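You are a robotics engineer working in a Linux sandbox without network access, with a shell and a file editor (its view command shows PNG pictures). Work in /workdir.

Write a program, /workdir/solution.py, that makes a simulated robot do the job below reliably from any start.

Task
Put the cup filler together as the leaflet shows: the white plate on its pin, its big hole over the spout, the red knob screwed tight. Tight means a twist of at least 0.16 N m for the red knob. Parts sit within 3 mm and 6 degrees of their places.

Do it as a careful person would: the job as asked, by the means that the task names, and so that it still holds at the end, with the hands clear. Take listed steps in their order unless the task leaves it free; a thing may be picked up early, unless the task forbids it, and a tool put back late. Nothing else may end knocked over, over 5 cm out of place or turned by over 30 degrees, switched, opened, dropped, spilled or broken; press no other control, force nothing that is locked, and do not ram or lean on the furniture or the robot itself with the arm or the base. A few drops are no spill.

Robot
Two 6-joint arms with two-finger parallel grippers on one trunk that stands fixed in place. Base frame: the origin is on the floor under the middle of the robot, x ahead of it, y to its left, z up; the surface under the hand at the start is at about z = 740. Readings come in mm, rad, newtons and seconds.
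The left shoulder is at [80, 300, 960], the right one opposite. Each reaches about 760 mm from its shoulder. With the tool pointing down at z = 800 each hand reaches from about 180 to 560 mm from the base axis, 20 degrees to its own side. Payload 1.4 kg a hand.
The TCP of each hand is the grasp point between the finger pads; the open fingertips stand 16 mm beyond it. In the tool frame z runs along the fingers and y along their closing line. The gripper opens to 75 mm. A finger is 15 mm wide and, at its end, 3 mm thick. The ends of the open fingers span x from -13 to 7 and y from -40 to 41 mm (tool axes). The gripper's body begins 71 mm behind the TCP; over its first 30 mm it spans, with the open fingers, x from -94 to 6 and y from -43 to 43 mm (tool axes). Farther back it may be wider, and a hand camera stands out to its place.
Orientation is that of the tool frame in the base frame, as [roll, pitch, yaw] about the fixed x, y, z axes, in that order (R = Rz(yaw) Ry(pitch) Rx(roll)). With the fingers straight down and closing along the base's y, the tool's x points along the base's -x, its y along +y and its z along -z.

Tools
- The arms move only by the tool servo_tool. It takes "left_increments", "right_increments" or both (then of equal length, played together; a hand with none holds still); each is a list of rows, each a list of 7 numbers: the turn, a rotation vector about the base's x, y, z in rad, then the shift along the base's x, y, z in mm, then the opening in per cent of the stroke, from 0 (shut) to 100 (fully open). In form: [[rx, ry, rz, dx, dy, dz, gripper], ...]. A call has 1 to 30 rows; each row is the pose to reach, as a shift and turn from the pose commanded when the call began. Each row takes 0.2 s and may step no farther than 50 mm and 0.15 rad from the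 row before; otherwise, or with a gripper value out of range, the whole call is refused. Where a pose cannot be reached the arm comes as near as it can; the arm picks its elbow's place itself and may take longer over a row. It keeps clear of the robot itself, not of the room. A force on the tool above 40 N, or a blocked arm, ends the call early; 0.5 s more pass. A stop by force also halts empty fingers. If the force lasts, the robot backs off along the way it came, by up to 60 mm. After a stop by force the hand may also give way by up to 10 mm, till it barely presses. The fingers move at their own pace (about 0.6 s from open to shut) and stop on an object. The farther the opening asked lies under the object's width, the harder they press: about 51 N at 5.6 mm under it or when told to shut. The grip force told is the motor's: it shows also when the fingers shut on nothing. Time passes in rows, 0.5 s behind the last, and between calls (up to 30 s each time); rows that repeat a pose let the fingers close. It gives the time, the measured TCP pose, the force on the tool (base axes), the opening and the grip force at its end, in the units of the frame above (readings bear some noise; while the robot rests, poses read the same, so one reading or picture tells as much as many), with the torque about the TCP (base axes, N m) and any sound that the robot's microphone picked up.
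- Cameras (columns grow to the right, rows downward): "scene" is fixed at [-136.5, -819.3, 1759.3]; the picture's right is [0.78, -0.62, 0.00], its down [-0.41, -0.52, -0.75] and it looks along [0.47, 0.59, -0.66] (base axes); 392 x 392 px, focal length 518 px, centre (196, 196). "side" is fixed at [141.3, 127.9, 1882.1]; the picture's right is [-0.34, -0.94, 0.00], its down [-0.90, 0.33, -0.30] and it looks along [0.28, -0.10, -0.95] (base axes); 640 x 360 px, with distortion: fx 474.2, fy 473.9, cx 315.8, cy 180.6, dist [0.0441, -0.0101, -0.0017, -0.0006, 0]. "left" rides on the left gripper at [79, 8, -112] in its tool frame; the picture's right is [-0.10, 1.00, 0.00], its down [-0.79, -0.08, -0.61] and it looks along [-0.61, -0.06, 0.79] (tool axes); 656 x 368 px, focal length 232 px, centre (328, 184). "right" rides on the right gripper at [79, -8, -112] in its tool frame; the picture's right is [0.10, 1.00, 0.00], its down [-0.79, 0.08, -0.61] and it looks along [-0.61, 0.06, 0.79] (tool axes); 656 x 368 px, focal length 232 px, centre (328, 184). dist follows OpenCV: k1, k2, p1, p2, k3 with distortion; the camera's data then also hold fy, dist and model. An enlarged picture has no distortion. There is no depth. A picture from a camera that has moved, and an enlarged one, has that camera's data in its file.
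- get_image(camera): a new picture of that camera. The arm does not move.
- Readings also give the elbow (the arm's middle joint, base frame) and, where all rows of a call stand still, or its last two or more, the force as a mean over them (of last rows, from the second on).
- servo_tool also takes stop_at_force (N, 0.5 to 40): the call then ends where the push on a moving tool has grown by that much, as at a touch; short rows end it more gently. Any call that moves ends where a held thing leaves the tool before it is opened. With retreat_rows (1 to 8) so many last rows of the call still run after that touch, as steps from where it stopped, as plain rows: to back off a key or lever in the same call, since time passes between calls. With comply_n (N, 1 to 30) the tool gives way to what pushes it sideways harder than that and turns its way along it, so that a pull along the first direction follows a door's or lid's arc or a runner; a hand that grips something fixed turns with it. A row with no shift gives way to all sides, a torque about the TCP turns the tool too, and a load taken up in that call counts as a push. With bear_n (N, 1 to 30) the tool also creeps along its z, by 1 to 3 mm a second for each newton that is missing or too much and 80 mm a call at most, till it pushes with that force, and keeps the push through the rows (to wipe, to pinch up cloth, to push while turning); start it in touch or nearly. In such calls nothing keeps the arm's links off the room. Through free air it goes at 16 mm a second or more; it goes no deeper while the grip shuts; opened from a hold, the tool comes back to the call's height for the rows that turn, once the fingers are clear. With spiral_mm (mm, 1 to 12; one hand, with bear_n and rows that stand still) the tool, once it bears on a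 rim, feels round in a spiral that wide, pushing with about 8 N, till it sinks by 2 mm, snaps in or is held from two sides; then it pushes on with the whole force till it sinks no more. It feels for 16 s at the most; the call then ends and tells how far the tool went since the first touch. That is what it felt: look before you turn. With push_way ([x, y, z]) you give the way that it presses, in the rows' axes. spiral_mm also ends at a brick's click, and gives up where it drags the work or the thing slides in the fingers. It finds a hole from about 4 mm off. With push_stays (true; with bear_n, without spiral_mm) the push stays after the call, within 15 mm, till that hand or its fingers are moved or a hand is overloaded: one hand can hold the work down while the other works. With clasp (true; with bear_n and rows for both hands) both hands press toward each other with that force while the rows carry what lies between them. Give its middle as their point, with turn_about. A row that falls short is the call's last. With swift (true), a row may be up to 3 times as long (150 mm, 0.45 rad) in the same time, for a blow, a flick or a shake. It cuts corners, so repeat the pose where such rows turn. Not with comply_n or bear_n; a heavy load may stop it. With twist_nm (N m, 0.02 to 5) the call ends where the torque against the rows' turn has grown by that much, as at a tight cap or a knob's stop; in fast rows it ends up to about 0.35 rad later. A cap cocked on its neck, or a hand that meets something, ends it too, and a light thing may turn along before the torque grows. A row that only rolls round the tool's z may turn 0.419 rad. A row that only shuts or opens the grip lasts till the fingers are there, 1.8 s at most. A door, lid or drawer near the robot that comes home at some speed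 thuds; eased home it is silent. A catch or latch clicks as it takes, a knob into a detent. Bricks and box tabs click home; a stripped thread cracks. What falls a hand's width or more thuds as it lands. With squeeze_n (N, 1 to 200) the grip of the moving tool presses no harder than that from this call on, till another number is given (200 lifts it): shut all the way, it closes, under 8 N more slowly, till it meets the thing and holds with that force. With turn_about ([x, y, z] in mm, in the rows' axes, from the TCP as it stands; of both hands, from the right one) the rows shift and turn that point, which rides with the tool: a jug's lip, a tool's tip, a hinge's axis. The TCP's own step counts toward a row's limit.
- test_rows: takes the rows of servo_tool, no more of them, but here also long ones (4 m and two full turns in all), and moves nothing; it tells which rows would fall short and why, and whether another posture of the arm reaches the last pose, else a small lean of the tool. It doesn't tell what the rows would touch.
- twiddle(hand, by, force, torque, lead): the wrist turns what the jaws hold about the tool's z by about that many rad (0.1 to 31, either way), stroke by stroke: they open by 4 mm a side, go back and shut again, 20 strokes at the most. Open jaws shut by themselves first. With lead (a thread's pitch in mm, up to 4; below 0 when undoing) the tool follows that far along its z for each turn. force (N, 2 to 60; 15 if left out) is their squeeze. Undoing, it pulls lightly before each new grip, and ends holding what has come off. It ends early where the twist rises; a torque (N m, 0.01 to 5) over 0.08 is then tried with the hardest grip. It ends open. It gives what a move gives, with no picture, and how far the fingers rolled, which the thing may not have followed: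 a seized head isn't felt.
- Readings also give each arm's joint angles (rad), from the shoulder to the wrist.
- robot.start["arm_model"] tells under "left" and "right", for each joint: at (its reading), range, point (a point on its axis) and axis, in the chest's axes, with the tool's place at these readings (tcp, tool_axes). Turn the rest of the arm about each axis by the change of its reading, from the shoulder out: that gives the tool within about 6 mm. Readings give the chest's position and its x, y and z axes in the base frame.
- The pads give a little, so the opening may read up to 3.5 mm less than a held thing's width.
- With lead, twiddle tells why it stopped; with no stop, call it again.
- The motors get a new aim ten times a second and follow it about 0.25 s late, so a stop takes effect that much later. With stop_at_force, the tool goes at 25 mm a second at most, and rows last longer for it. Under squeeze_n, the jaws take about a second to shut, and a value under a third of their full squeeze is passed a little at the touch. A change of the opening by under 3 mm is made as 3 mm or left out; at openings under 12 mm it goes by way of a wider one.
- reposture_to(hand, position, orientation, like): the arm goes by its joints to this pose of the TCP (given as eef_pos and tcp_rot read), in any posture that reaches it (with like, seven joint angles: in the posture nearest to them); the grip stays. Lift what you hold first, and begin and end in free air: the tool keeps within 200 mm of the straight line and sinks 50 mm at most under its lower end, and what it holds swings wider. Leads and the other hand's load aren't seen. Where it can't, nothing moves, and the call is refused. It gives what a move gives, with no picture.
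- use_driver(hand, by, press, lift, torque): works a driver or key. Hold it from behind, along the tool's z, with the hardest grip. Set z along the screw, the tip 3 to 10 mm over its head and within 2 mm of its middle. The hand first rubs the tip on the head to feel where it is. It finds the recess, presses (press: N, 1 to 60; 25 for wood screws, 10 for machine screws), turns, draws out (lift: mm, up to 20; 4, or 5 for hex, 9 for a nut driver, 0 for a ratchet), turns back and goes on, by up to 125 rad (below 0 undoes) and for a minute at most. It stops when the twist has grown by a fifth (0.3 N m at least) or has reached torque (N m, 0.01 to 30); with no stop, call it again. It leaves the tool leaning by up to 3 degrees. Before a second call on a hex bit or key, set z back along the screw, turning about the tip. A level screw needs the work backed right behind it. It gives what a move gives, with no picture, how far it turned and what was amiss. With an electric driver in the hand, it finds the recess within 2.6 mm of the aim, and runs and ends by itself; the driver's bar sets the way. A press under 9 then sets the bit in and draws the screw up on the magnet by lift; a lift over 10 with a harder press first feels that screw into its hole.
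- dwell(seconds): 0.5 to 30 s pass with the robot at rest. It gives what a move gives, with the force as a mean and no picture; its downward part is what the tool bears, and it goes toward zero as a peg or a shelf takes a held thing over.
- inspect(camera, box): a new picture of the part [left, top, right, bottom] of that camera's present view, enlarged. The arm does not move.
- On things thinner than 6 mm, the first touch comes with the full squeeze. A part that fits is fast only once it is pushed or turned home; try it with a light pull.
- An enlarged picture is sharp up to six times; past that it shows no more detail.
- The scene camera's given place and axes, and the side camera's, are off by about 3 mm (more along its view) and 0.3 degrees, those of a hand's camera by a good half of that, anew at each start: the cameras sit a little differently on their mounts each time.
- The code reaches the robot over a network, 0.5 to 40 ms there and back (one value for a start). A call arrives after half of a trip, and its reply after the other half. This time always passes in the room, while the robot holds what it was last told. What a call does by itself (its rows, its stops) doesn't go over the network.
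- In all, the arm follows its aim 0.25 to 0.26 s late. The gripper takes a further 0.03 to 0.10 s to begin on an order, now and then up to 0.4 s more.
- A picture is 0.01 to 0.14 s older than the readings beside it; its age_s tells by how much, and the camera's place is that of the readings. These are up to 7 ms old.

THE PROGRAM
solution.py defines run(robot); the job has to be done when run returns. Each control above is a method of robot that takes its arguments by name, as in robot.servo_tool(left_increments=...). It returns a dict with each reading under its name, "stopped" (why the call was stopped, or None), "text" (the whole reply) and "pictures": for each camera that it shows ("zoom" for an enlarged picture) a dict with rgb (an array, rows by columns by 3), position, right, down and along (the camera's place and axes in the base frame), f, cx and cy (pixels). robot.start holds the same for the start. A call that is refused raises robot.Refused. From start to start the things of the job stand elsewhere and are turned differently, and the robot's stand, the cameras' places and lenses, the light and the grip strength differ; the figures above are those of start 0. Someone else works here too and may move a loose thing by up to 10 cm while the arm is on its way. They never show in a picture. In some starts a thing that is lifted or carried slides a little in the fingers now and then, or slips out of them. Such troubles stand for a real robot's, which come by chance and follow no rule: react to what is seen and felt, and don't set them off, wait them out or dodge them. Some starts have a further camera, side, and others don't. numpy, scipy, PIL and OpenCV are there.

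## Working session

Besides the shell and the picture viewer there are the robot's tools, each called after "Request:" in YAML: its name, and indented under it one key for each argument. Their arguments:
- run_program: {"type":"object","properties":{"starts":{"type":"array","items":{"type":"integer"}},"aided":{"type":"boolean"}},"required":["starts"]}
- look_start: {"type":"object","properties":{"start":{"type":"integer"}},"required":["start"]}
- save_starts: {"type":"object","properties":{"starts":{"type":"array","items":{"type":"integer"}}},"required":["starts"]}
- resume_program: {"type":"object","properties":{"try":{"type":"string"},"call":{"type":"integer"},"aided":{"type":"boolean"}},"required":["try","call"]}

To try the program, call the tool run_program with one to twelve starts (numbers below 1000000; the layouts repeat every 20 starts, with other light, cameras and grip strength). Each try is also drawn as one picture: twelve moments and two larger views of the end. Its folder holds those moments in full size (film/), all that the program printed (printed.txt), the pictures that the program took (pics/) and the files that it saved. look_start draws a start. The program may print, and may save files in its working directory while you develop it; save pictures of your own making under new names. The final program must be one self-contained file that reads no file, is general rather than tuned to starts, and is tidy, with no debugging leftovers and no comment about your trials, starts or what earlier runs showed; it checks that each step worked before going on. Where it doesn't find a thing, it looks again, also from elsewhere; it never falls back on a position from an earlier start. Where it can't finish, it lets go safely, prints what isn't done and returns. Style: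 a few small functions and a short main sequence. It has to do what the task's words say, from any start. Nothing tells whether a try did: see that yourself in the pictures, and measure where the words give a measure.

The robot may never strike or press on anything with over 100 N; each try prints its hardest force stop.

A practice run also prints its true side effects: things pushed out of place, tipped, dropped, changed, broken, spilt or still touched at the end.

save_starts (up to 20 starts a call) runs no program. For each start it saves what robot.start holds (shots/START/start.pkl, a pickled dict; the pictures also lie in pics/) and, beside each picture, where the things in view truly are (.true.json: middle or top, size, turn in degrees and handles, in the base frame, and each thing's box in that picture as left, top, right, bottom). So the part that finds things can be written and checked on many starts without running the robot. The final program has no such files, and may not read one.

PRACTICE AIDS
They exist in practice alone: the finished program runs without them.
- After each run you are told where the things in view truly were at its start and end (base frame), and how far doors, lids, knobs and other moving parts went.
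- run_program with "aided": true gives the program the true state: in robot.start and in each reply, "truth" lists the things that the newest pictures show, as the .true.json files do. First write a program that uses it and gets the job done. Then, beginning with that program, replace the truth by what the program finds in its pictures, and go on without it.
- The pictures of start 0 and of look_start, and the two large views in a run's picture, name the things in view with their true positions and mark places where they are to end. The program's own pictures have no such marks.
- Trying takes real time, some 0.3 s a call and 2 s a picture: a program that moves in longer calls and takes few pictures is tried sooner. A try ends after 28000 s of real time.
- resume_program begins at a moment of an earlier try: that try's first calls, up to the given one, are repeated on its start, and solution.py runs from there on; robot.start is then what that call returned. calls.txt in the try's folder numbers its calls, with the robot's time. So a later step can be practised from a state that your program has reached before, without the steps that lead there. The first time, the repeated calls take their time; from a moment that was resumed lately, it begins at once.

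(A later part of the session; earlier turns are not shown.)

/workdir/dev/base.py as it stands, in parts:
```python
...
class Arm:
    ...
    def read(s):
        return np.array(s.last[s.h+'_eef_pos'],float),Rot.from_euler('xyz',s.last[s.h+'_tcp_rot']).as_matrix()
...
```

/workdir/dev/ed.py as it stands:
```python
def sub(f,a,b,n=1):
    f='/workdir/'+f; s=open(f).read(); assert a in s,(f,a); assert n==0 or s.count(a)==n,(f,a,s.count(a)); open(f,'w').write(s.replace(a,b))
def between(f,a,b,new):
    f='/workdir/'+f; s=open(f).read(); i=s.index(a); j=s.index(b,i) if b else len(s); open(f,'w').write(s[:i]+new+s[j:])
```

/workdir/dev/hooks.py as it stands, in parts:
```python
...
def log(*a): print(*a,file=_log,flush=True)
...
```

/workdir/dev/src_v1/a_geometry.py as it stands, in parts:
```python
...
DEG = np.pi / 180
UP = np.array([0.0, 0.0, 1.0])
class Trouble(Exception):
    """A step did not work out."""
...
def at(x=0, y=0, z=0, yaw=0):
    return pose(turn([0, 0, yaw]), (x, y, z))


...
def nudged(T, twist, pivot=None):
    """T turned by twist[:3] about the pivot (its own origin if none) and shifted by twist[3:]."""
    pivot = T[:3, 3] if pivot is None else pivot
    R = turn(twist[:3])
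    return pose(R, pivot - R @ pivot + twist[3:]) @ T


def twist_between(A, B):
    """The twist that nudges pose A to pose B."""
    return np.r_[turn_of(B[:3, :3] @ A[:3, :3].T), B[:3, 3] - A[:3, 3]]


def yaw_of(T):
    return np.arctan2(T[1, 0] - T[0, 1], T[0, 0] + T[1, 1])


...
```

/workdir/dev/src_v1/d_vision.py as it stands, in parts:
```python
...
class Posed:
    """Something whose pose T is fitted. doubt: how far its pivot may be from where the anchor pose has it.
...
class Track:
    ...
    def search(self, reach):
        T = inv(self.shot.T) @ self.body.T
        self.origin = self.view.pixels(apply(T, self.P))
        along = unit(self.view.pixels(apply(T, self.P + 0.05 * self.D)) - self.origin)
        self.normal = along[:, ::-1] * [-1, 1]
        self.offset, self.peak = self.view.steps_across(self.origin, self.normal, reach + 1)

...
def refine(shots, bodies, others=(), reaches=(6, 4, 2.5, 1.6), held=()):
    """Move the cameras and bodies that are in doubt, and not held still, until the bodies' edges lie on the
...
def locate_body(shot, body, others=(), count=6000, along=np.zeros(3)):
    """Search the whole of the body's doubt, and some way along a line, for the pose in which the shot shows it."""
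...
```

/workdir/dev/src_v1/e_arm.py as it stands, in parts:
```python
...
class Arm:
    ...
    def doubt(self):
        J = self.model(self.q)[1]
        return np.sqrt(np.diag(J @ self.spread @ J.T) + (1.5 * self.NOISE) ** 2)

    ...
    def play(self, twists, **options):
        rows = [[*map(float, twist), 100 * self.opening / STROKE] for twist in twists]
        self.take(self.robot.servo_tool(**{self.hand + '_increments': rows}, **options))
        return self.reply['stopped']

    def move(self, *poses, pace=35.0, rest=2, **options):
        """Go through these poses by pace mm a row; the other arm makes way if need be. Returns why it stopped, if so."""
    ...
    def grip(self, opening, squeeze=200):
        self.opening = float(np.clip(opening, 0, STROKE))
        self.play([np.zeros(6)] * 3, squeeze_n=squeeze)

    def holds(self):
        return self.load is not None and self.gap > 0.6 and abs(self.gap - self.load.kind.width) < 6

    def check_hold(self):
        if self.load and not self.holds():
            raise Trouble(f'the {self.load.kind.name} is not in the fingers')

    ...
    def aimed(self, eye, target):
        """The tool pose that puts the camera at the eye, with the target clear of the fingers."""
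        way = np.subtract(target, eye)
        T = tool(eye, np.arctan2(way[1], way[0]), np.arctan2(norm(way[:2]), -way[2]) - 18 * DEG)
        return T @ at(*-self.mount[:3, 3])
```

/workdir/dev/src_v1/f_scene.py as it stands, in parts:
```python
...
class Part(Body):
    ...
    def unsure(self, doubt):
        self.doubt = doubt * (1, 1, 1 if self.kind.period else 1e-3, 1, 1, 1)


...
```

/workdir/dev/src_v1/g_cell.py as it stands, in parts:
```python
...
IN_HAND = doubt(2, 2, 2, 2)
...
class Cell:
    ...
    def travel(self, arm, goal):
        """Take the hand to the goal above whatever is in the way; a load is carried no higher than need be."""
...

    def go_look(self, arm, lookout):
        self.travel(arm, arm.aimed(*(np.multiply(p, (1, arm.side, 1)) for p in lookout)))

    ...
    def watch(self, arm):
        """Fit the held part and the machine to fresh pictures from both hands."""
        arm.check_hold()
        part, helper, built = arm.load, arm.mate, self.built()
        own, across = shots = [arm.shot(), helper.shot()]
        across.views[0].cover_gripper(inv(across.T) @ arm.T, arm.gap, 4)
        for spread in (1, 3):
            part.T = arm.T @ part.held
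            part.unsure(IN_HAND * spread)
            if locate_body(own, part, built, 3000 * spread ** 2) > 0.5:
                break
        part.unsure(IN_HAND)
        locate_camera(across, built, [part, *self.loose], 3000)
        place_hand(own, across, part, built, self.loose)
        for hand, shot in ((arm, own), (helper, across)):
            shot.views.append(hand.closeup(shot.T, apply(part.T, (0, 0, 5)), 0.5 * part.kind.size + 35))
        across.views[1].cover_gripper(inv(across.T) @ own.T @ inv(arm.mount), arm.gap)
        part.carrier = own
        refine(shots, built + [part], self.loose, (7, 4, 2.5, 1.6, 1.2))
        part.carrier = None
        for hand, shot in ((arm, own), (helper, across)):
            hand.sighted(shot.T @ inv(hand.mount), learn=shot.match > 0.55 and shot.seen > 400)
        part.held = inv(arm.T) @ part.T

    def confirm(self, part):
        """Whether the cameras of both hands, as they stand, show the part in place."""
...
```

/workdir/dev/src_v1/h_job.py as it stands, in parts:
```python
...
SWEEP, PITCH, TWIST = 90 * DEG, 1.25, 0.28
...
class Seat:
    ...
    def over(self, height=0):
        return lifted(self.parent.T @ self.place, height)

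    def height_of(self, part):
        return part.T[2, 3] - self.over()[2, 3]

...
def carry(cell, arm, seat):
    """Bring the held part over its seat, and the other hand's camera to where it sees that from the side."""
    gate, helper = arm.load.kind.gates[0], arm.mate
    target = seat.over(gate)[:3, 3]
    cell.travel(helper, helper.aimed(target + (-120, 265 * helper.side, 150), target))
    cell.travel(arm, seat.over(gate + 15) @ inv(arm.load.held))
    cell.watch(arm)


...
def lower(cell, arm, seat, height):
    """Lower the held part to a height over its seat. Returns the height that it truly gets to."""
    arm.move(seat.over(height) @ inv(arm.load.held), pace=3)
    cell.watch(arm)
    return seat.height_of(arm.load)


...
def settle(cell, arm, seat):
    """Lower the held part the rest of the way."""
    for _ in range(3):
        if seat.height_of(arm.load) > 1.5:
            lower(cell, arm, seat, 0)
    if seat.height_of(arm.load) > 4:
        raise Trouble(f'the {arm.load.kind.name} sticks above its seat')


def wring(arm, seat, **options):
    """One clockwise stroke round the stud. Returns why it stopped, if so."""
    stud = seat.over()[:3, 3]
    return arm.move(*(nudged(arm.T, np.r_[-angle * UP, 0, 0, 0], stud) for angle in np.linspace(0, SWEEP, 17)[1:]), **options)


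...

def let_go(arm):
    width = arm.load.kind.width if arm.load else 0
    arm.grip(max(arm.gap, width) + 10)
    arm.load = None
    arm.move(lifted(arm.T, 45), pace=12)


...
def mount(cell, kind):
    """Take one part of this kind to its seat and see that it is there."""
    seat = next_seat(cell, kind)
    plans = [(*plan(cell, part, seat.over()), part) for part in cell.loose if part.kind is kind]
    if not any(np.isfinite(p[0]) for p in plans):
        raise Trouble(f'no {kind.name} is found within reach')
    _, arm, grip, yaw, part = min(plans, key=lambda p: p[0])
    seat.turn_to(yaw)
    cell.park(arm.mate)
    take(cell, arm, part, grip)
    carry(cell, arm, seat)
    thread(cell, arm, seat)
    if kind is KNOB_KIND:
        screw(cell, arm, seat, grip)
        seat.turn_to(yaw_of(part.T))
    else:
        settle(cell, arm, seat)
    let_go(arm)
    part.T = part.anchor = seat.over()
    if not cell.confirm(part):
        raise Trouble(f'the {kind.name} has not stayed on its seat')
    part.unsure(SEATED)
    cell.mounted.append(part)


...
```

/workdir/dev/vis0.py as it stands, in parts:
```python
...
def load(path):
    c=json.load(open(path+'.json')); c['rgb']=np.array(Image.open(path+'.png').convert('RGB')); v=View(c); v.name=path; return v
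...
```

```bash
cd /workdir && python3 - <<'EOF'
import sys; sys.path.insert(0,'dev')
from ed import *
between('src/g_cell.py',"        part.carrier = own\n        refine(shots, built + [part], self.loose, (7, 4","        for hand, shot in ((arm, own), (helper, across)):\n            hand.sighted","""        fits = []
        while len(fits) < 2 and (not fits or part.match < 0.68):
            if fits:
                locate_body(across, part, built, 2000)
            part.carrier = own
            refine(shots, built + [part], self.loose, (7, 4, 2.5, 1.6, 1.2))
            part.carrier = None
            fits.append((part.match, part.T, own.T))
        part.match, part.T, own.T = max(fits, key=lambda fit: fit[0])
        if part.match < 0.33:
            raise Trouble(f'the {part.kind.name} is not seen in the fingers')
""")
sub('src/g_cell.py',"""        part.unsure(IN_HAND)
        refine(shots, built + [part], self.loose, (4, 2.5, 1.6), held=built)""","""        part.unsure(doubt(1, 12, 1, 1.5))
        locate_body(shots[0], part, built, 2000)
        refine(shots, built + [part], self.loose, (4, 2.5, 1.6), held=built)""")
sub('src/g_cell.py',"""    def go_look(self""","""    def post(self, arm, target):
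        \"\"\"Bring a hand's camera to where it sees the target from its side.\"\"\"
        self.travel(arm, arm.aimed(target + (-120, 265 * arm.side, 150), target))

    def go_look(self""")
sub('src/e_arm.py',"if self.load and not self.holds():","if self.load and self.load.source and not self.holds():")
sub('src/h_job.py',"""    gate, helper = arm.load.kind.gates[0], arm.mate
    target = seat.over(gate)[:3, 3]
    cell.travel(helper, helper.aimed(target + (-120, 265 * helper.side, 150), target))
""","""    gate = arm.load.kind.gates[0]
    cell.post(arm.mate, seat.over(gate)[:3, 3])
""")
sub('src/h_job.py','''    """Lower the held part the rest of the way."""
    for _ in range(3):
        if seat.height_of(arm.load) > 1.5:
            lower(cell, arm, seat, 0)
    if seat.height_of(arm.load) > 4:
        raise Trouble(f'the {arm.load.kind.name} sticks above its seat')
''','''    """Lower the held part the rest of the way, into the middle of its play."""
    part = arm.load
    seat.parent = Posed(seat.parent.T if seat.parent.anchor is None else seat.parent.anchor)
    for _ in range(5):
        miss = twist_between(part.T, seat.over())
        if miss[5] > -1.5 and norm(miss[3:5]) < 1.2 and abs(miss[2]) < DEG:
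            break
        lower(cell, arm, seat, 0)
    if seat.height_of(part) > 4:
        raise Trouble(f'the {part.kind.name} sticks above its seat')
''')
between('src/h_job.py','def wring','def let_go','''def wring(arm, seat, angle, **options):
    """One clockwise stroke round the stud. Returns why it stopped, if so."""
    stud = seat.over()[:3, 3]
    return arm.move(*(nudged(arm.T, np.r_[-a * UP, 0, 0, 0], stud) for a in np.linspace(0, angle, 17)[1:]), **options)


def screw(cell, arm, seat, grip):
    """Turn the knob down its stud until it is down and two strokes in a row meet the full twist.
    A short last stroke, in which a light grip slides round, takes up the recoil of those stops."""
    knob, height, stops = arm.load, seat.height_of(arm.load), 0
    knob.source = None
    for stroke in range(45):
        stopped = wring(arm, seat, SWEEP, twist_nm=TWIST)
        height = max(height - PITCH * SWEEP / (2 * np.pi), 0)
        if stopped or stroke % 6 == 0:
            knob.held = inv(arm.T) @ at(*seat.over(height)[:3, 3], yaw_of(arm.T @ knob.held))
            cell.watch(arm)
            height = seat.height_of(knob)
        stops = stops + 1 if stopped and arm.holds() and height < 1.5 else 0
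        if stops == 2:
            arm.grip(0, squeeze=14)
            wring(arm, seat, 28 * DEG)
            return
        arm.grip(knob.kind.width + 12)
        arm.move(seat.over(height) @ grip)
        arm.grip(0, squeeze=25)
    raise Trouble('the knob does not get tight')


''')
sub('src/h_job.py',"""    if not cell.confirm(part):
        raise Trouble(f'the {kind.name} has not stayed on its seat')
""","""    if not cell.confirm(part):
        cell.post(arm, part.pivot)
        if not cell.confirm(part):
            raise Trouble(f'the {kind.name} has not stayed on its seat')
""")
EOF
cat > dev/ok.py <<'EOF'
# ok.py: worst end offsets from pasted truth are read by eye; this lists the knob's last strokes
import sys,glob,re
for d in sorted(glob.glob(f'/workdir/runs/{sys.argv[1]}*'),key=lambda d:int(d.split('start')[-1])):
    L=open(d+'/log.txt').read().split('\n'); k=[i for i,l in enumerate(L) if "'squeeze_n': 14" in l]
    n=sum('twist_nm' in l for l in L); s=sum('twist_nm' in l and 'torque grew' in l for l in L)
    print(d.split('start')[-1],f'strokes {n} stops {s}',[re.search(r'M\[.*, (.*?)\] gap ([\d.]+)',L[i+1]).groups() for i in k],end='; ')
EOF
python3 build.py dev/hooks.py
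```

```text
(no output)
```

Request:
run_program:
  starts: [100,101,102,103,104,105,106,107,108,109,110,111]

```text
start 100: the program ran to its end; ended at 898 s after 776 calls; force stops 0; side effects: none; picture: runs/021_start100/film.png
truly, at the start (base frame, mm): orange spout middle [453.0, 249.0, 768.0], turned -100.0 degrees; white slide plate middle [600.0, 279.0, 751.0], turned -81.0 degrees; cup wheel middle [559.0, -193.0, 751.0], turned -91.0 degrees; blue dosing cup middle [426.0, -93.0, 758.0], turned -121.0 degrees; blue dosing cup middle [433.0, -192.0, 758.0], turned -78.0 degrees; blue dosing cup middle [413.0, -316.0, 758.0], turned -74.0 degrees; blue dosing cup middle [503.0, -333.0, 758.0], turned -113.0 degrees; black bridge middle [549.0, 451.0, 752.0], turned 18.0 degrees; steel hopper middle [614.0, -349.0, 786.0], turned -81.0 degrees; red knob middle [353.0, 178.0, 750.0], turned -96.0 degrees; blue clamp frame middle [555.0, -540.0, 758.0], turned -90.0 degrees; thumb nut middle [455.0, -580.0, 746.0], turned -90.0 degrees; frame rest middle [555.0, -540.0, 748.0], turned -90.0 degrees
truly, at the end (base frame, mm): orange spout middle [483.0, 40.0, 814.0], turned -100.0 degrees; white slide plate middle [531.0, 40.0, 856.0], turned -90.0 degrees; cup wheel middle [530.0, 40.0, 878.0], turned -90.0 degrees; blue dosing cup middle [579.0, 40.0, 870.0], turned -122.0 degrees; blue dosing cup middle [530.0, 89.0, 870.0], turned -78.0 degrees; blue dosing cup middle [482.0, 40.0, 870.0], turned -74.0 degrees; blue dosing cup middle [530.0, -7.0, 870.0], turned -113.0 degrees; black bridge middle [578.0, 40.0, 891.0], turned -90.0 degrees; steel hopper middle [578.0, 41.0, 936.0], turned -71.0 degrees; red knob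 middle [530.0, 40.0, 899.0], turned -80.0 degrees; thumb nut middle [455.0, -580.0, 746.0], turned -90.0 degrees; blue clamp frame middle [555.0, -540.0, 758.0], turned -90.0 degrees; frame rest middle [555.0, -540.0, 748.0], turned -90.0 degrees

start 101: the program ran to its end; ended at 885 s after 727 calls; force stops 0; side effects: none; picture: runs/021_start101/film.png
truly, at the start (base frame, mm): orange spout middle [415.0, 204.0, 768.0], turned -60.0 degrees; white slide plate middle [592.0, 246.0, 751.0], turned -102.0 degrees; cup wheel middle [611.0, -173.0, 751.0], turned -79.0 degrees; blue dosing cup middle [397.0, -33.0, 758.0], turned -79.0 degrees; blue dosing cup middle [370.0, -204.0, 758.0], turned -110.0 degrees; blue dosing cup middle [477.0, -214.0, 758.0], turned -80.0 degrees; blue dosing cup middle [552.0, -330.0, 758.0], turned -75.0 degrees; black bridge middle [459.0, 454.0, 752.0], turned 24.0 degrees; steel hopper middle [702.0, -365.0, 786.0], turned -88.0 degrees; red knob middle [326.0, 279.0, 750.0], turned -107.0 degrees; blue clamp frame middle [555.0, -540.0, 758.0], turned -90.0 degrees; thumb nut middle [455.0, -580.0, 746.0], turned -90.0 degrees; frame rest middle [555.0, -540.0, 748.0], turned -90.0 degrees
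truly, at the end (base frame, mm): orange spout middle [483.0, 39.0, 814.0], turned -65.0 degrees; white slide plate middle [530.0, 41.0, 856.0], turned -90.0 degrees; cup wheel middle [530.0, 40.0, 878.0], turned -90.0 degrees; blue dosing cup middle [579.0, 40.0, 870.0], turned -80.0 degrees; blue dosing cup middle [482.0, 40.0, 870.0], turned -109.0 degrees; blue dosing cup middle [530.0, -9.0, 870.0], turned -79.0 degrees; blue dosing cup middle [531.0, 89.0, 870.0], turned -75.0 degrees; black bridge middle [578.0, 41.0, 891.0], turned -90.0 degrees; steel hopper middle [577.0, 41.0, 936.0], turned -85.0 degrees; red knob middle [530.0, 40.0, 899.0], turned -124.0 degrees; thumb nut middle [455.0, -580.0, 746.0], turned -90.0 degrees; blue clamp frame middle [555.0, -540.0, 758.0], turned -90.0 degrees; frame rest middle [555.0, -540.0, 748.0], turned -90.0 degrees

start 102: the program ran to its end; ended at 869 s after 705 calls; force stops 0; side effects: none; picture: runs/021_start102/film.png
truly, at the start (base frame, mm): orange spout middle [396.0, 156.0, 768.0], turned -57.0 degrees; white slide plate middle [589.0, 257.0, 751.0], turned -95.0 degrees; cup wheel middle [589.0, -157.0, 751.0], turned -103.0 degrees; blue dosing cup middle [330.0, -86.0, 758.0], turned -109.0 degrees; blue dosing cup middle [411.0, -220.0, 758.0], turned -99.0 degrees; blue dosing cup middle [330.0, -289.0, 758.0], turned -91.0 degrees; blue dosing cup middle [422.0, -309.0, 758.0], turned -113.0 degrees; black bridge middle [525.0, 465.0, 752.0], turned -14.0 degrees; steel hopper middle [635.0, -348.0, 786.0], turned -58.0 degrees; red knob middle [408.0, 246.0, 750.0], turned -59.0 degrees; blue clamp frame middle [555.0, -540.0, 758.0], turned -90.0 degrees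; thumb nut middle [455.0, -580.0, 746.0], turned -90.0 degrees; frame rest middle [555.0, -540.0, 748.0], turned -90.0 degrees; cup filler leaflet middle [806.0, 101.0, 873.0], turned -90.0 degrees
truly, at the end (base frame, mm): orange spout middle [483.0, 39.0, 814.0], turned -56.0 degrees; white slide plate middle [530.0, 40.0, 856.0], turned -90.0 degrees; cup wheel middle [530.0, 40.0, 878.0], turned -89.0 degrees; blue dosing cup middle [578.0, 41.0, 870.0], turned -108.0 degrees; blue dosing cup middle [531.0, -7.0, 870.0], turned -99.0 degrees; blue dosing cup middle [482.0, 40.0, 870.0], turned -90.0 degrees; blue dosing cup middle [529.0, 89.0, 870.0], turned -112.0 degrees; black bridge middle [578.0, 40.0, 891.0], turned -90.0 degrees; steel hopper middle [578.0, 40.0, 936.0], turned -50.0 degrees; red knob middle [530.0, 40.0, 899.0], turned -69.0 degrees; thumb nut middle [455.0, -580.0, 746.0], turned -90.0 degrees; blue clamp frame middle [555.0, -540.0, 758.0], turned -90.0 degrees; frame rest middle [555.0, -540.0, 748.0], turned -90.0 degrees

start 103: the program ran to its end; ended at 725 s after 288 calls; force stops 0; side effects: none; picture: runs/021_start103/film.png
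truly, at the start (base frame, mm): orange spout middle [366.0, 201.0, 768.0], turned -75.0 degrees; white slide plate middle [573.0, 275.0, 751.0], turned -85.0 degrees; cup wheel middle [600.0, -207.0, 751.0], turned -91.0 degrees; blue dosing cup middle [381.0, -107.0, 758.0], turned -88.0 degrees; blue dosing cup middle [459.0, -109.0, 758.0], turned -79.0 degrees; blue dosing cup middle [477.0, -219.0, 758.0], turned -78.0 degrees; blue dosing cup middle [467.0, -300.0, 758.0], turned -120.0 degrees; black bridge middle [538.0, 427.0, 752.0], turned 3.0 degrees; steel hopper middle [656.0, -370.0, 786.0], turned -92.0 degrees; red knob middle [415.0, 327.0, 750.0], turned -84.0 degrees; blue clamp frame middle [555.0, -540.0, 758.0], turned -90.0 degrees; thumb nut middle [455.0, -580.0, 746.0], turned -90.0 degrees; frame rest middle [555.0, -540.0, 748.0], turned -90.0 degrees
truly, at the end (base frame, mm): orange spout middle [366.0, 201.0, 768.0], turned -75.0 degrees; white slide plate middle [573.0, 275.0, 751.0], turned -85.0 degrees; cup wheel middle [600.0, -207.0, 751.0], turned -91.0 degrees; blue dosing cup middle [381.0, -107.0, 758.0], turned -88.0 degrees; blue dosing cup middle [459.0, -109.0, 758.0], turned -79.0 degrees; blue dosing cup middle [477.0, -219.0, 758.0], turned -78.0 degrees; blue dosing cup middle [467.0, -300.0, 758.0], turned -120.0 degrees; black bridge middle [538.0, 427.0, 752.0], turned 3.0 degrees; steel hopper middle [656.0, -370.0, 786.0], turned -92.0 degrees; red knob middle [415.0, 327.0, 750.0], turned -84.0 degrees; thumb nut middle [455.0, -580.0, 746.0], turned -90.0 degrees; blue clamp frame middle [555.0, -540.0, 758.0], turned -90.0 degrees; frame rest middle [555.0, -540.0, 748.0], turned -90.0 degrees
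Stopped: the machine was not found. Not done: spout, plate, wheel, cup, cup, cup, cup, knob, bridge, hopper.

start 104: the program ran to its end; ended at 943 s after 742 calls; force stops 0; side effects: none; picture: runs/021_start104/film.png
truly, at the start (base frame, mm): orange spout middle [383.0, 107.0, 768.0], turned -84.0 degrees; white slide plate middle [571.0, 284.0, 751.0], turned -86.0 degrees; cup wheel middle [603.0, -168.0, 751.0], turned -99.0 degrees; blue dosing cup middle [441.0, -105.0, 758.0], turned -80.0 degrees; blue dosing cup middle [339.0, -134.0, 758.0], turned -80.0 degrees; blue dosing cup middle [347.0, -212.0, 758.0], turned -75.0 degrees; blue dosing cup middle [500.0, -372.0, 758.0], turned -63.0 degrees; black bridge middle [511.0, 462.0, 752.0], turned 3.0 degrees; steel hopper middle [674.0, -350.0, 786.0], turned -53.0 degrees; red knob middle [367.0, 267.0, 750.0], turned -104.0 degrees; blue clamp frame middle [555.0, -540.0, 758.0], turned -90.0 degrees; thumb nut middle [455.0, -580.0, 746.0], turned -90.0 degrees; frame rest middle [555.0, -540.0, 748.0], turned -90.0 degrees; cup filler leaflet middle [790.0, 154.0, 873.0], turned -95.0 degrees
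truly, at the end (base frame, mm): orange spout middle [483.0, 40.0, 814.0], turned -83.0 degrees; white slide plate middle [530.0, 40.0, 856.0], turned -90.0 degrees; cup wheel middle [530.0, 40.0, 878.0], turned -89.0 degrees; blue dosing cup middle [578.0, 40.0, 870.0], turned -80.0 degrees; blue dosing cup middle [483.0, 39.0, 870.0], turned -82.0 degrees; blue dosing cup middle [529.0, -8.0, 870.0], turned -74.0 degrees; blue dosing cup middle [529.0, 89.0, 870.0], turned -62.0 degrees; black bridge middle [578.0, 40.0, 891.0], turned -90.0 degrees; steel hopper middle [578.0, 41.0, 936.0], turned -50.0 degrees; red knob middle [530.0, 40.0, 899.0], turned -113.0 degrees; thumb nut middle [455.0, -580.0, 746.0], turned -90.0 degrees; blue clamp frame middle [555.0, -540.0, 758.0], turned -90.0 degrees; frame rest middle [555.0, -540.0, 748.0], turned -90.0 degrees
657 the hopper is no longer where it was

start 105: the program ran to its end; ended at 858 s after 666 calls; force stops 0; side effects: none; picture: runs/021_start105/film.png
truly, at the start (base frame, mm): orange spout middle [363.0, 127.0, 768.0], turned -66.0 degrees; white slide plate middle [586.0, 264.0, 751.0], turned -92.0 degrees; cup wheel middle [584.0, -185.0, 751.0], turned -85.0 degrees; blue dosing cup middle [457.0, -140.0, 758.0], turned -75.0 degrees; blue dosing cup middle [317.0, -140.0, 758.0], turned -99.0 degrees; blue dosing cup middle [379.0, -267.0, 758.0], turned -105.0 degrees; blue dosing cup middle [489.0, -348.0, 758.0], turned -74.0 degrees; black bridge middle [480.0, 433.0, 752.0], turned 15.0 degrees; steel hopper middle [650.0, -364.0, 786.0], turned -74.0 degrees; red knob middle [467.0, 221.0, 750.0], turned -127.0 degrees; blue clamp frame middle [555.0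, -540.0, 758.0], turned -90.0 degrees; thumb nut middle [455.0, -580.0, 746.0], turned -90.0 degrees; frame rest middle [555.0, -540.0, 748.0], turned -90.0 degrees; cup filler leaflet middle [814.0, 141.0, 873.0], turned -100.0 degrees
truly, at the end (base frame, mm): orange spout middle [482.0, 39.0, 814.0], turned -66.0 degrees; white slide plate middle [530.0, 39.0, 856.0], turned -90.0 degrees; cup wheel middle [530.0, 40.0, 878.0], turned -90.0 degrees; blue dosing cup middle [530.0, -8.0, 870.0], turned -75.0 degrees; blue dosing cup middle [482.0, 40.0, 870.0], turned -99.0 degrees; blue dosing cup middle [531.0, 88.0, 870.0], turned -105.0 degrees; blue dosing cup middle [579.0, 40.0, 870.0], turned -74.0 degrees; black bridge middle [578.0, 40.0, 891.0], turned -90.0 degrees; steel hopper middle [579.0, 41.0, 936.0], turned -62.0 degrees; red knob middle [530.0, 40.0, 899.0], turned -124.0 degrees; thumb nut middle [455.0, -580.0, 746.0], turned -90.0 degrees; blue clamp frame middle [555.0, -540.0, 758.0], turned -90.0 degrees; frame rest middle [555.0, -540.0, 748.0], turned -90.0 degrees

start 106: the program ran to its end; ended at 908 s after 774 calls; force stops 0; side effects: none; picture: runs/021_start106/film.png
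truly, at the start (base frame, mm): orange spout middle [433.0, 243.0, 768.0], turned -87.0 degrees; white slide plate middle [577.0, 268.0, 751.0], turned -98.0 degrees; cup wheel middle [575.0, -191.0, 751.0], turned -102.0 degrees; blue dosing cup middle [430.0, -95.0, 758.0], turned -115.0 degrees; blue dosing cup middle [347.0, -183.0, 758.0], turned -113.0 degrees; blue dosing cup middle [379.0, -292.0, 758.0], turned -56.0 degrees; blue dosing cup middle [454.0, -344.0, 758.0], turned -87.0 degrees; black bridge middle [628.0, 449.0, 752.0], turned 9.0 degrees; steel hopper middle [652.0, -357.0, 786.0], turned -84.0 degrees; red knob middle [437.0, 311.0, 750.0], turned -119.0 degrees; blue clamp frame middle [555.0, -540.0, 758.0], turned -90.0 degrees; thumb nut middle [455.0, -580.0, 746.0], turned -90.0 degrees; frame rest middle [555.0, -540.0, 748.0], turned -90.0 degrees
truly, at the end (base frame, mm): orange spout middle [483.0, 39.0, 814.0], turned -86.0 degrees; white slide plate middle [530.0, 40.0, 856.0], turned -90.0 degrees; cup wheel middle [530.0, 40.0, 878.0], turned -90.0 degrees; blue dosing cup middle [578.0, 39.0, 870.0], turned -115.0 degrees; blue dosing cup middle [482.0, 41.0, 870.0], turned -113.0 degrees; blue dosing cup middle [530.0, -8.0, 870.0], turned -55.0 degrees; blue dosing cup middle [530.0, 88.0, 870.0], turned -86.0 degrees; black bridge middle [578.0, 40.0, 891.0], turned -90.0 degrees; steel hopper middle [578.0, 41.0, 936.0], turned -76.0 degrees; red knob middle [530.0, 40.0, 899.0], turned -115.0 degrees; thumb nut middle [455.0, -580.0, 746.0], turned -90.0 degrees; blue clamp frame middle [555.0, -540.0, 758.0], turned -90.0 degrees; frame rest middle [555.0, -540.0, 748.0], turned -90.0 degrees

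start 107: the program ran to its end; ended at 941 s after 724 calls; force stops 0; side effects: none; picture: runs/021_start107/film.png
truly, at the start (base frame, mm): orange spout middle [312.0, 179.0, 768.0], turned -58.0 degrees; white slide plate middle [584.0, 271.0, 751.0], turned -78.0 degrees; cup wheel middle [585.0, -189.0, 751.0], turned -109.0 degrees; blue dosing cup middle [362.0, -51.0, 758.0], turned -66.0 degrees; blue dosing cup middle [407.0, -206.0, 758.0], turned -117.0 degrees; blue dosing cup middle [396.0, -294.0, 758.0], turned -84.0 degrees; blue dosing cup middle [556.0, -372.0, 758.0], turned -113.0 degrees; black bridge middle [543.0, 432.0, 752.0], turned -8.0 degrees; steel hopper middle [686.0, -373.0, 786.0], turned -87.0 degrees; red knob middle [337.0, 277.0, 750.0], turned -94.0 degrees; blue clamp frame middle [555.0, -540.0, 758.0], turned -90.0 degrees; thumb nut middle [455.0, -580.0, 746.0], turned -90.0 degrees; frame rest middle [555.0, -540.0, 748.0], turned -90.0 degrees
truly, at the end (base frame, mm): orange spout middle [483.0, 40.0, 814.0], turned -57.0 degrees; white slide plate middle [531.0, 40.0, 856.0], turned -90.0 degrees; cup wheel middle [530.0, 40.0, 878.0], turned -90.0 degrees; blue dosing cup middle [579.0, 40.0, 870.0], turned -66.0 degrees; blue dosing cup middle [529.0, -7.0, 870.0], turned -117.0 degrees; blue dosing cup middle [482.0, 40.0, 870.0], turned -89.0 degrees; blue dosing cup middle [529.0, 88.0, 870.0], turned -113.0 degrees; black bridge middle [579.0, 40.0, 891.0], turned -90.0 degrees; steel hopper middle [579.0, 41.0, 936.0], turned -76.0 degrees; red knob middle [530.0, 40.0, 899.0], turned -116.0 degrees; thumb nut middle [455.0, -580.0, 746.0], turned -90.0 degrees; blue clamp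 frame middle [555.0, -540.0, 758.0], turned -90.0 degrees; frame rest middle [555.0, -540.0, 748.0], turned -90.0 degrees
351 the cup is no longer where it was

start 108: the program ran to its end; ended at 911 s after 757 calls; force stops 0; side effects: none; picture: runs/021_start108/film.png
truly, at the start (base frame, mm): orange spout middle [375.0, 242.0, 768.0], turned -106.0 degrees; white slide plate middle [683.0, 285.0, 751.0], turned -91.0 degrees; cup wheel middle [561.0, -200.0, 751.0], turned -95.0 degrees; blue dosing cup middle [334.0, -77.0, 758.0], turned -123.0 degrees; blue dosing cup middle [343.0, -167.0, 758.0], turned -111.0 degrees; blue dosing cup middle [414.0, -309.0, 758.0], turned -76.0 degrees; blue dosing cup middle [556.0, -347.0, 758.0], turned -85.0 degrees; black bridge middle [562.0, 427.0, 752.0], turned 5.0 degrees; steel hopper middle [662.0, -378.0, 786.0], turned -88.0 degrees; red knob middle [570.0, 257.0, 750.0], turned -81.0 degrees; blue clamp frame middle [555.0, -540.0, 758.0], turned -90.0 degrees; thumb nut middle [455.0, -580.0, 746.0], turned -90.0 degrees; frame rest middle [555.0, -540.0, 748.0], turned -90.0 degrees
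truly, at the end (base frame, mm): orange spout middle [482.0, 39.0, 814.0], turned -107.0 degrees; white slide plate middle [530.0, 40.0, 856.0], turned -90.0 degrees; cup wheel middle [530.0, 40.0, 878.0], turned -90.0 degrees; blue dosing cup middle [578.0, 40.0, 870.0], turned -123.0 degrees; blue dosing cup middle [530.0, -7.0, 870.0], turned -111.0 degrees; blue dosing cup middle [482.0, 39.0, 870.0], turned -75.0 degrees; blue dosing cup middle [530.0, 88.0, 870.0], turned -85.0 degrees; black bridge middle [578.0, 41.0, 891.0], turned -90.0 degrees; steel hopper middle [579.0, 40.0, 936.0], turned -79.0 degrees; red knob middle [530.0, 40.0, 899.0], turned -77.0 degrees; thumb nut middle [455.0, -580.0, 746.0], turned -90.0 degrees; blue clamp frame middle [555.0, -540.0, 758.0], turned -90.0 degrees; frame rest middle [555.0, -540.0, 748.0], turned -90.0 degrees

start 109: the program ran to its end; ended at 950 s after 739 calls; force stops 0; side effects: none; picture: runs/021_start109/film.png
truly, at the start (base frame, mm): orange spout middle [391.0, 157.0, 768.0], turned -92.0 degrees; white slide plate middle [578.0, 290.0, 751.0], turned -90.0 degrees; cup wheel middle [580.0, -189.0, 751.0], turned -84.0 degrees; blue dosing cup middle [450.0, -138.0, 758.0], turned -107.0 degrees; blue dosing cup middle [379.0, -196.0, 758.0], turned -80.0 degrees; blue dosing cup middle [348.0, -292.0, 758.0], turned -83.0 degrees; blue dosing cup middle [449.0, -315.0, 758.0], turned -61.0 degrees; black bridge middle [463.0, 428.0, 752.0], turned 0.0 degrees; steel hopper middle [655.0, -351.0, 786.0], turned -105.0 degrees; red knob middle [446.0, 290.0, 750.0], turned -120.0 degrees; blue clamp frame middle [555.0, -540.0, 758.0], turned -90.0 degrees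; thumb nut middle [455.0, -580.0, 746.0], turned -90.0 degrees; frame rest middle [555.0, -540.0, 748.0], turned -90.0 degrees; cup filler leaflet middle [794.0, 130.0, 873.0], turned -86.0 degrees
truly, at the end (base frame, mm): orange spout middle [482.0, 40.0, 814.0], turned -92.0 degrees; white slide plate middle [530.0, 40.0, 856.0], turned -90.0 degrees; cup wheel middle [530.0, 40.0, 878.0], turned -90.0 degrees; blue dosing cup middle [578.0, 39.0, 870.0], turned -108.0 degrees; blue dosing cup middle [531.0, 89.0, 870.0], turned -81.0 degrees; blue dosing cup middle [483.0, 40.0, 870.0], turned -82.0 degrees; blue dosing cup middle [529.0, -7.0, 870.0], turned -62.0 degrees; black bridge middle [578.0, 41.0, 891.0], turned -90.0 degrees; steel hopper middle [577.0, 41.0, 936.0], turned -95.0 degrees; red knob middle [530.0, 40.0, 899.0], turned -118.0 degrees; thumb nut middle [455.0, -580.0, 746.0], turned -90.0 degrees; blue clamp frame middle [555.0, -540.0, 758.0], turned -90.0 degrees; frame rest middle [555.0, -540.0, 748.0], turned -90.0 degrees
67 the plate is no longer where it was

start 110: the program ran to its end; ended at 974 s after 688 calls; force stops 0; side effects: none; picture: runs/021_start110/film.png
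truly, at the start (base frame, mm): orange spout middle [367.0, 173.0, 768.0], turned -103.0 degrees; white slide plate middle [572.0, 260.0, 751.0], turned -85.0 degrees; cup wheel middle [562.0, -196.0, 751.0], turned -88.0 degrees; blue dosing cup middle [343.0, -7.0, 758.0], turned -90.0 degrees; blue dosing cup middle [337.0, -202.0, 758.0], turned -118.0 degrees; blue dosing cup middle [414.0, -306.0, 758.0], turned -83.0 degrees; blue dosing cup middle [589.0, -371.0, 758.0], turned -110.0 degrees; black bridge middle [453.0, 456.0, 752.0], turned 29.0 degrees; steel hopper middle [755.0, -239.0, 786.0], turned -105.0 degrees; red knob middle [344.0, 285.0, 750.0], turned -107.0 degrees; blue clamp frame middle [555.0, -540.0, 758.0], turned -90.0 degrees; thumb nut middle [455.0, -580.0, 746.0], turned -90.0 degrees; frame rest middle [555.0, -540.0, 748.0], turned -90.0 degrees; cup filler leaflet middle [793.0, 105.0, 873.0], turned -93.0 degrees
truly, at the end (base frame, mm): orange spout middle [483.0, 40.0, 814.0], turned -103.0 degrees; white slide plate middle [530.0, 40.0, 856.0], turned -90.0 degrees; cup wheel middle [530.0, 40.0, 878.0], turned -91.0 degrees; blue dosing cup middle [579.0, 39.0, 870.0], turned -91.0 degrees; blue dosing cup middle [306.0, -118.0, 758.0], turned -27.0 degrees; blue dosing cup middle [529.0, -7.0, 870.0], turned -82.0 degrees; blue dosing cup middle [531.0, 89.0, 870.0], turned -110.0 degrees; black bridge middle [453.0, 456.0, 752.0], turned 29.0 degrees; steel hopper middle [755.0, -239.0, 786.0], turned -105.0 degrees; red knob middle [344.0, 285.0, 750.0], turned -107.0 degrees; thumb nut middle [455.0, -580.0, 746.0], turned -90.0 degrees; blue clamp frame middle [555.0, -540.0, 758.0], turned -90.0 degrees;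 frame rest middle [555.0, -540.0, 748.0], turned -90.0 degrees
446 the cup is not in the fingers
496 no cup is found within reach
544 no cup is found within reach
592 no cup is found within reach
640 no cup is found within reach
688 no cup is found within reach
Stopped: no cup is found within reach. Not done: cup, knob, bridge, hopper.

start 111: the program ran to its end; ended at 960 s after 786 calls; force stops 0; side effects: none; picture: runs/021_start111/film.png
truly, at the start (base frame, mm): orange spout middle [373.0, 226.0, 768.0], turned -74.0 degrees; white slide plate middle [590.0, 258.0, 751.0], turned -88.0 degrees; cup wheel middle [578.0, -166.0, 751.0], turned -82.0 degrees; blue dosing cup middle [364.0, -43.0, 758.0], turned -71.0 degrees; blue dosing cup middle [330.0, -187.0, 758.0], turned -56.0 degrees; blue dosing cup middle [395.0, -282.0, 758.0], turned -77.0 degrees; blue dosing cup middle [522.0, -333.0, 758.0], turned -68.0 degrees; black bridge middle [467.0, 420.0, 752.0], turned -22.0 degrees; steel hopper middle [684.0, -349.0, 786.0], turned -75.0 degrees; red knob middle [386.0, 308.0, 750.0], turned -121.0 degrees; blue clamp frame middle [555.0, -540.0, 758.0], turned -90.0 degrees; thumb nut middle [455.0, -580.0, 746.0], turned -90.0 degrees; frame rest middle [555.0, -540.0, 748.0], turned -90.0 degrees
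truly, at the end (base frame, mm): orange spout middle [482.0, 39.0, 814.0], turned -74.0 degrees; white slide plate middle [529.0, 40.0, 856.0], turned -90.0 degrees; cup wheel middle [530.0, 40.0, 878.0], turned -90.0 degrees; blue dosing cup middle [578.0, 40.0, 870.0], turned -71.0 degrees; blue dosing cup middle [531.0, -9.0, 870.0], turned -58.0 degrees; blue dosing cup middle [482.0, 39.0, 870.0], turned -77.0 degrees; blue dosing cup middle [530.0, 87.0, 870.0], turned -69.0 degrees; black bridge middle [578.0, 41.0, 891.0], turned -90.0 degrees; steel hopper middle [578.0, 41.0, 936.0], turned -67.0 degrees; red knob middle [530.0, 40.0, 899.0], turned -119.0 degrees; thumb nut middle [455.0, -580.0, 746.0], turned -90.0 degrees; blue clamp frame middle [555.0, -540.0, 758.0], turned -90.0 degrees; frame rest middle [555.0, -540.0, 748.0], turned -90.0 degrees
91 the plate is not in the fingers
```

```bash
cd /workdir && ls && wc -l src/*.py dev/*.py && ls runs | tail -20 && python3 dev/st.py 021; python3 dev/ok.py 021
```

```text
build.py
dev
pics
runs
shots
solution.py
src
start0
tab.py
    76 src/a_geometry.py
   113 src/b_shapes.py
    89 src/c_models.py
   279 src/d_vision.py
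   170 src/e_arm.py
    69 src/f_scene.py
   190 src/g_cell.py
   267 src/h_job.py
    39 dev/base.py
    14 dev/cal_fix.py
    26 dev/cal_parts.py
    37 dev/calib.py
     4 dev/ed.py
    17 dev/frames.py
     7 dev/go.py
    96 dev/hooks.py
    38 dev/kin.py
    22 dev/lg.py
    35 dev/lib.py
    42 dev/models0.py
    41 dev/models1.py
    12 dev/mont.py
     6 dev/ok.py
    26 dev/pnp.py
    76 dev/recal.py
    12 dev/recal2.py
    15 dev/recal3.py
     6 dev/rs.py
  1246 dev/safe_v1.py
     6 dev/sq.py
    18 dev/st.py
    23 dev/t1.py
    19 dev/t10.py
     5 dev/t11.py
    15 dev/t12.py
     8 dev/t13.py
     8 dev/t14.py
    13 dev/t15.py
    24 dev/t2.py
    21 dev/t3.py
    23 dev/t4.py
    21 dev/t5.py
     7 dev/t6.py
     9 dev/t7.py
    15 dev/t8.py
     6 dev/t9.py
   129 dev/vis0.py
    33 dev/x1.py
    15 dev/x2.py
    29 dev/x3.py
    29 dev/x4.py
    20 dev/x5.py
    16 dev/x6.py
  3582 total
020_start26
020_start30
020_start41
020_start44
020_start45
020_start47
020_start51
020_start68
021_start100
021_start101
021_start102
021_start103
021_start104
021_start105
021_start106
021_start107
021_start108
021_start109
021_start110
021_start111
start100 sp12|pl10|wh11|cu7 [mate] [mate]|cu7|cu6|cu10|kn10|br8|ho7
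start101 sp7|pl9|wh14|cu8|cu7|cu5|cu7|kn11|br6|ho7
start102 sp6|pl10|wh10|cu8|cu6|cu11|cu7|kn10|br4|ho5~2°8
start103 
start104 sp5|pl15|wh8|cu4 [mate]|cu8|cu4|cu6|kn12|br7|ho0 !657 where it was!|ho8
start105 sp4|pl13|wh11|cu7|cu4|cu4|cu4|kn10|br6|ho7~0°10
start106 sp13|pl16|wh5|cu8 [mate] [mate]|cu7|cu8|cu6|kn13|br5|ho9
start107 sp5|pl9|wh8|cu6|cu9|cu4|cu0 !351 where it was!|cu5|kn13|br8|ho8~1°9
start108 sp9|pl15|wh11|cu7|cu7|cu5|cu8|kn13|br5|ho8~3°11
start109 sp4|pl0 !67 where it was!|pl12|wh8|cu7|cu6|cu6|cu9|kn10 m0.49|br7|ho9
start110 sp13|pl12|wh12|cu6|cu7|cu8|cu0 [stop #446] !446 in the fingers!|?0 !496 found within reach!|?0 !544 found within reach!|?0 !592 found within reach!|?0 !640 found within reach!|?0 !688 found within reach!
start111 sp6|pl0 [stop #91] !91 in the fingers!|pl14|wh10|cu6|cu8|cu8|cu6|kn11|br6|ho8~2°9
100 strokes 26 stops 2 [('0.4', '29.7')]; 101 strokes 25 stops 2 [('0.25', '29.4')]; 102 strokes 26 stops 2 [('0.11', '30.4')]; 103 strokes 0 stops 0 []; 104 strokes 26 stops 2 [('0.25', '31.2')]; 105 strokes 25 stops 2 [('0.26', '29.2')]; 106 strokes 26 stops 2 [('0.11', '28.9')]; 107 strokes 26 stops 2 [('0.35', '31.3')]; 108 strokes 26 stops 2 [('0.32', '29.9')]; 109 strokes 26 stops 2 [('0.44', '29.8')]; 110 strokes 0 stops 0 []; 111 strokes 26 stops 2 [('0.35', '29.7')]; 
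```

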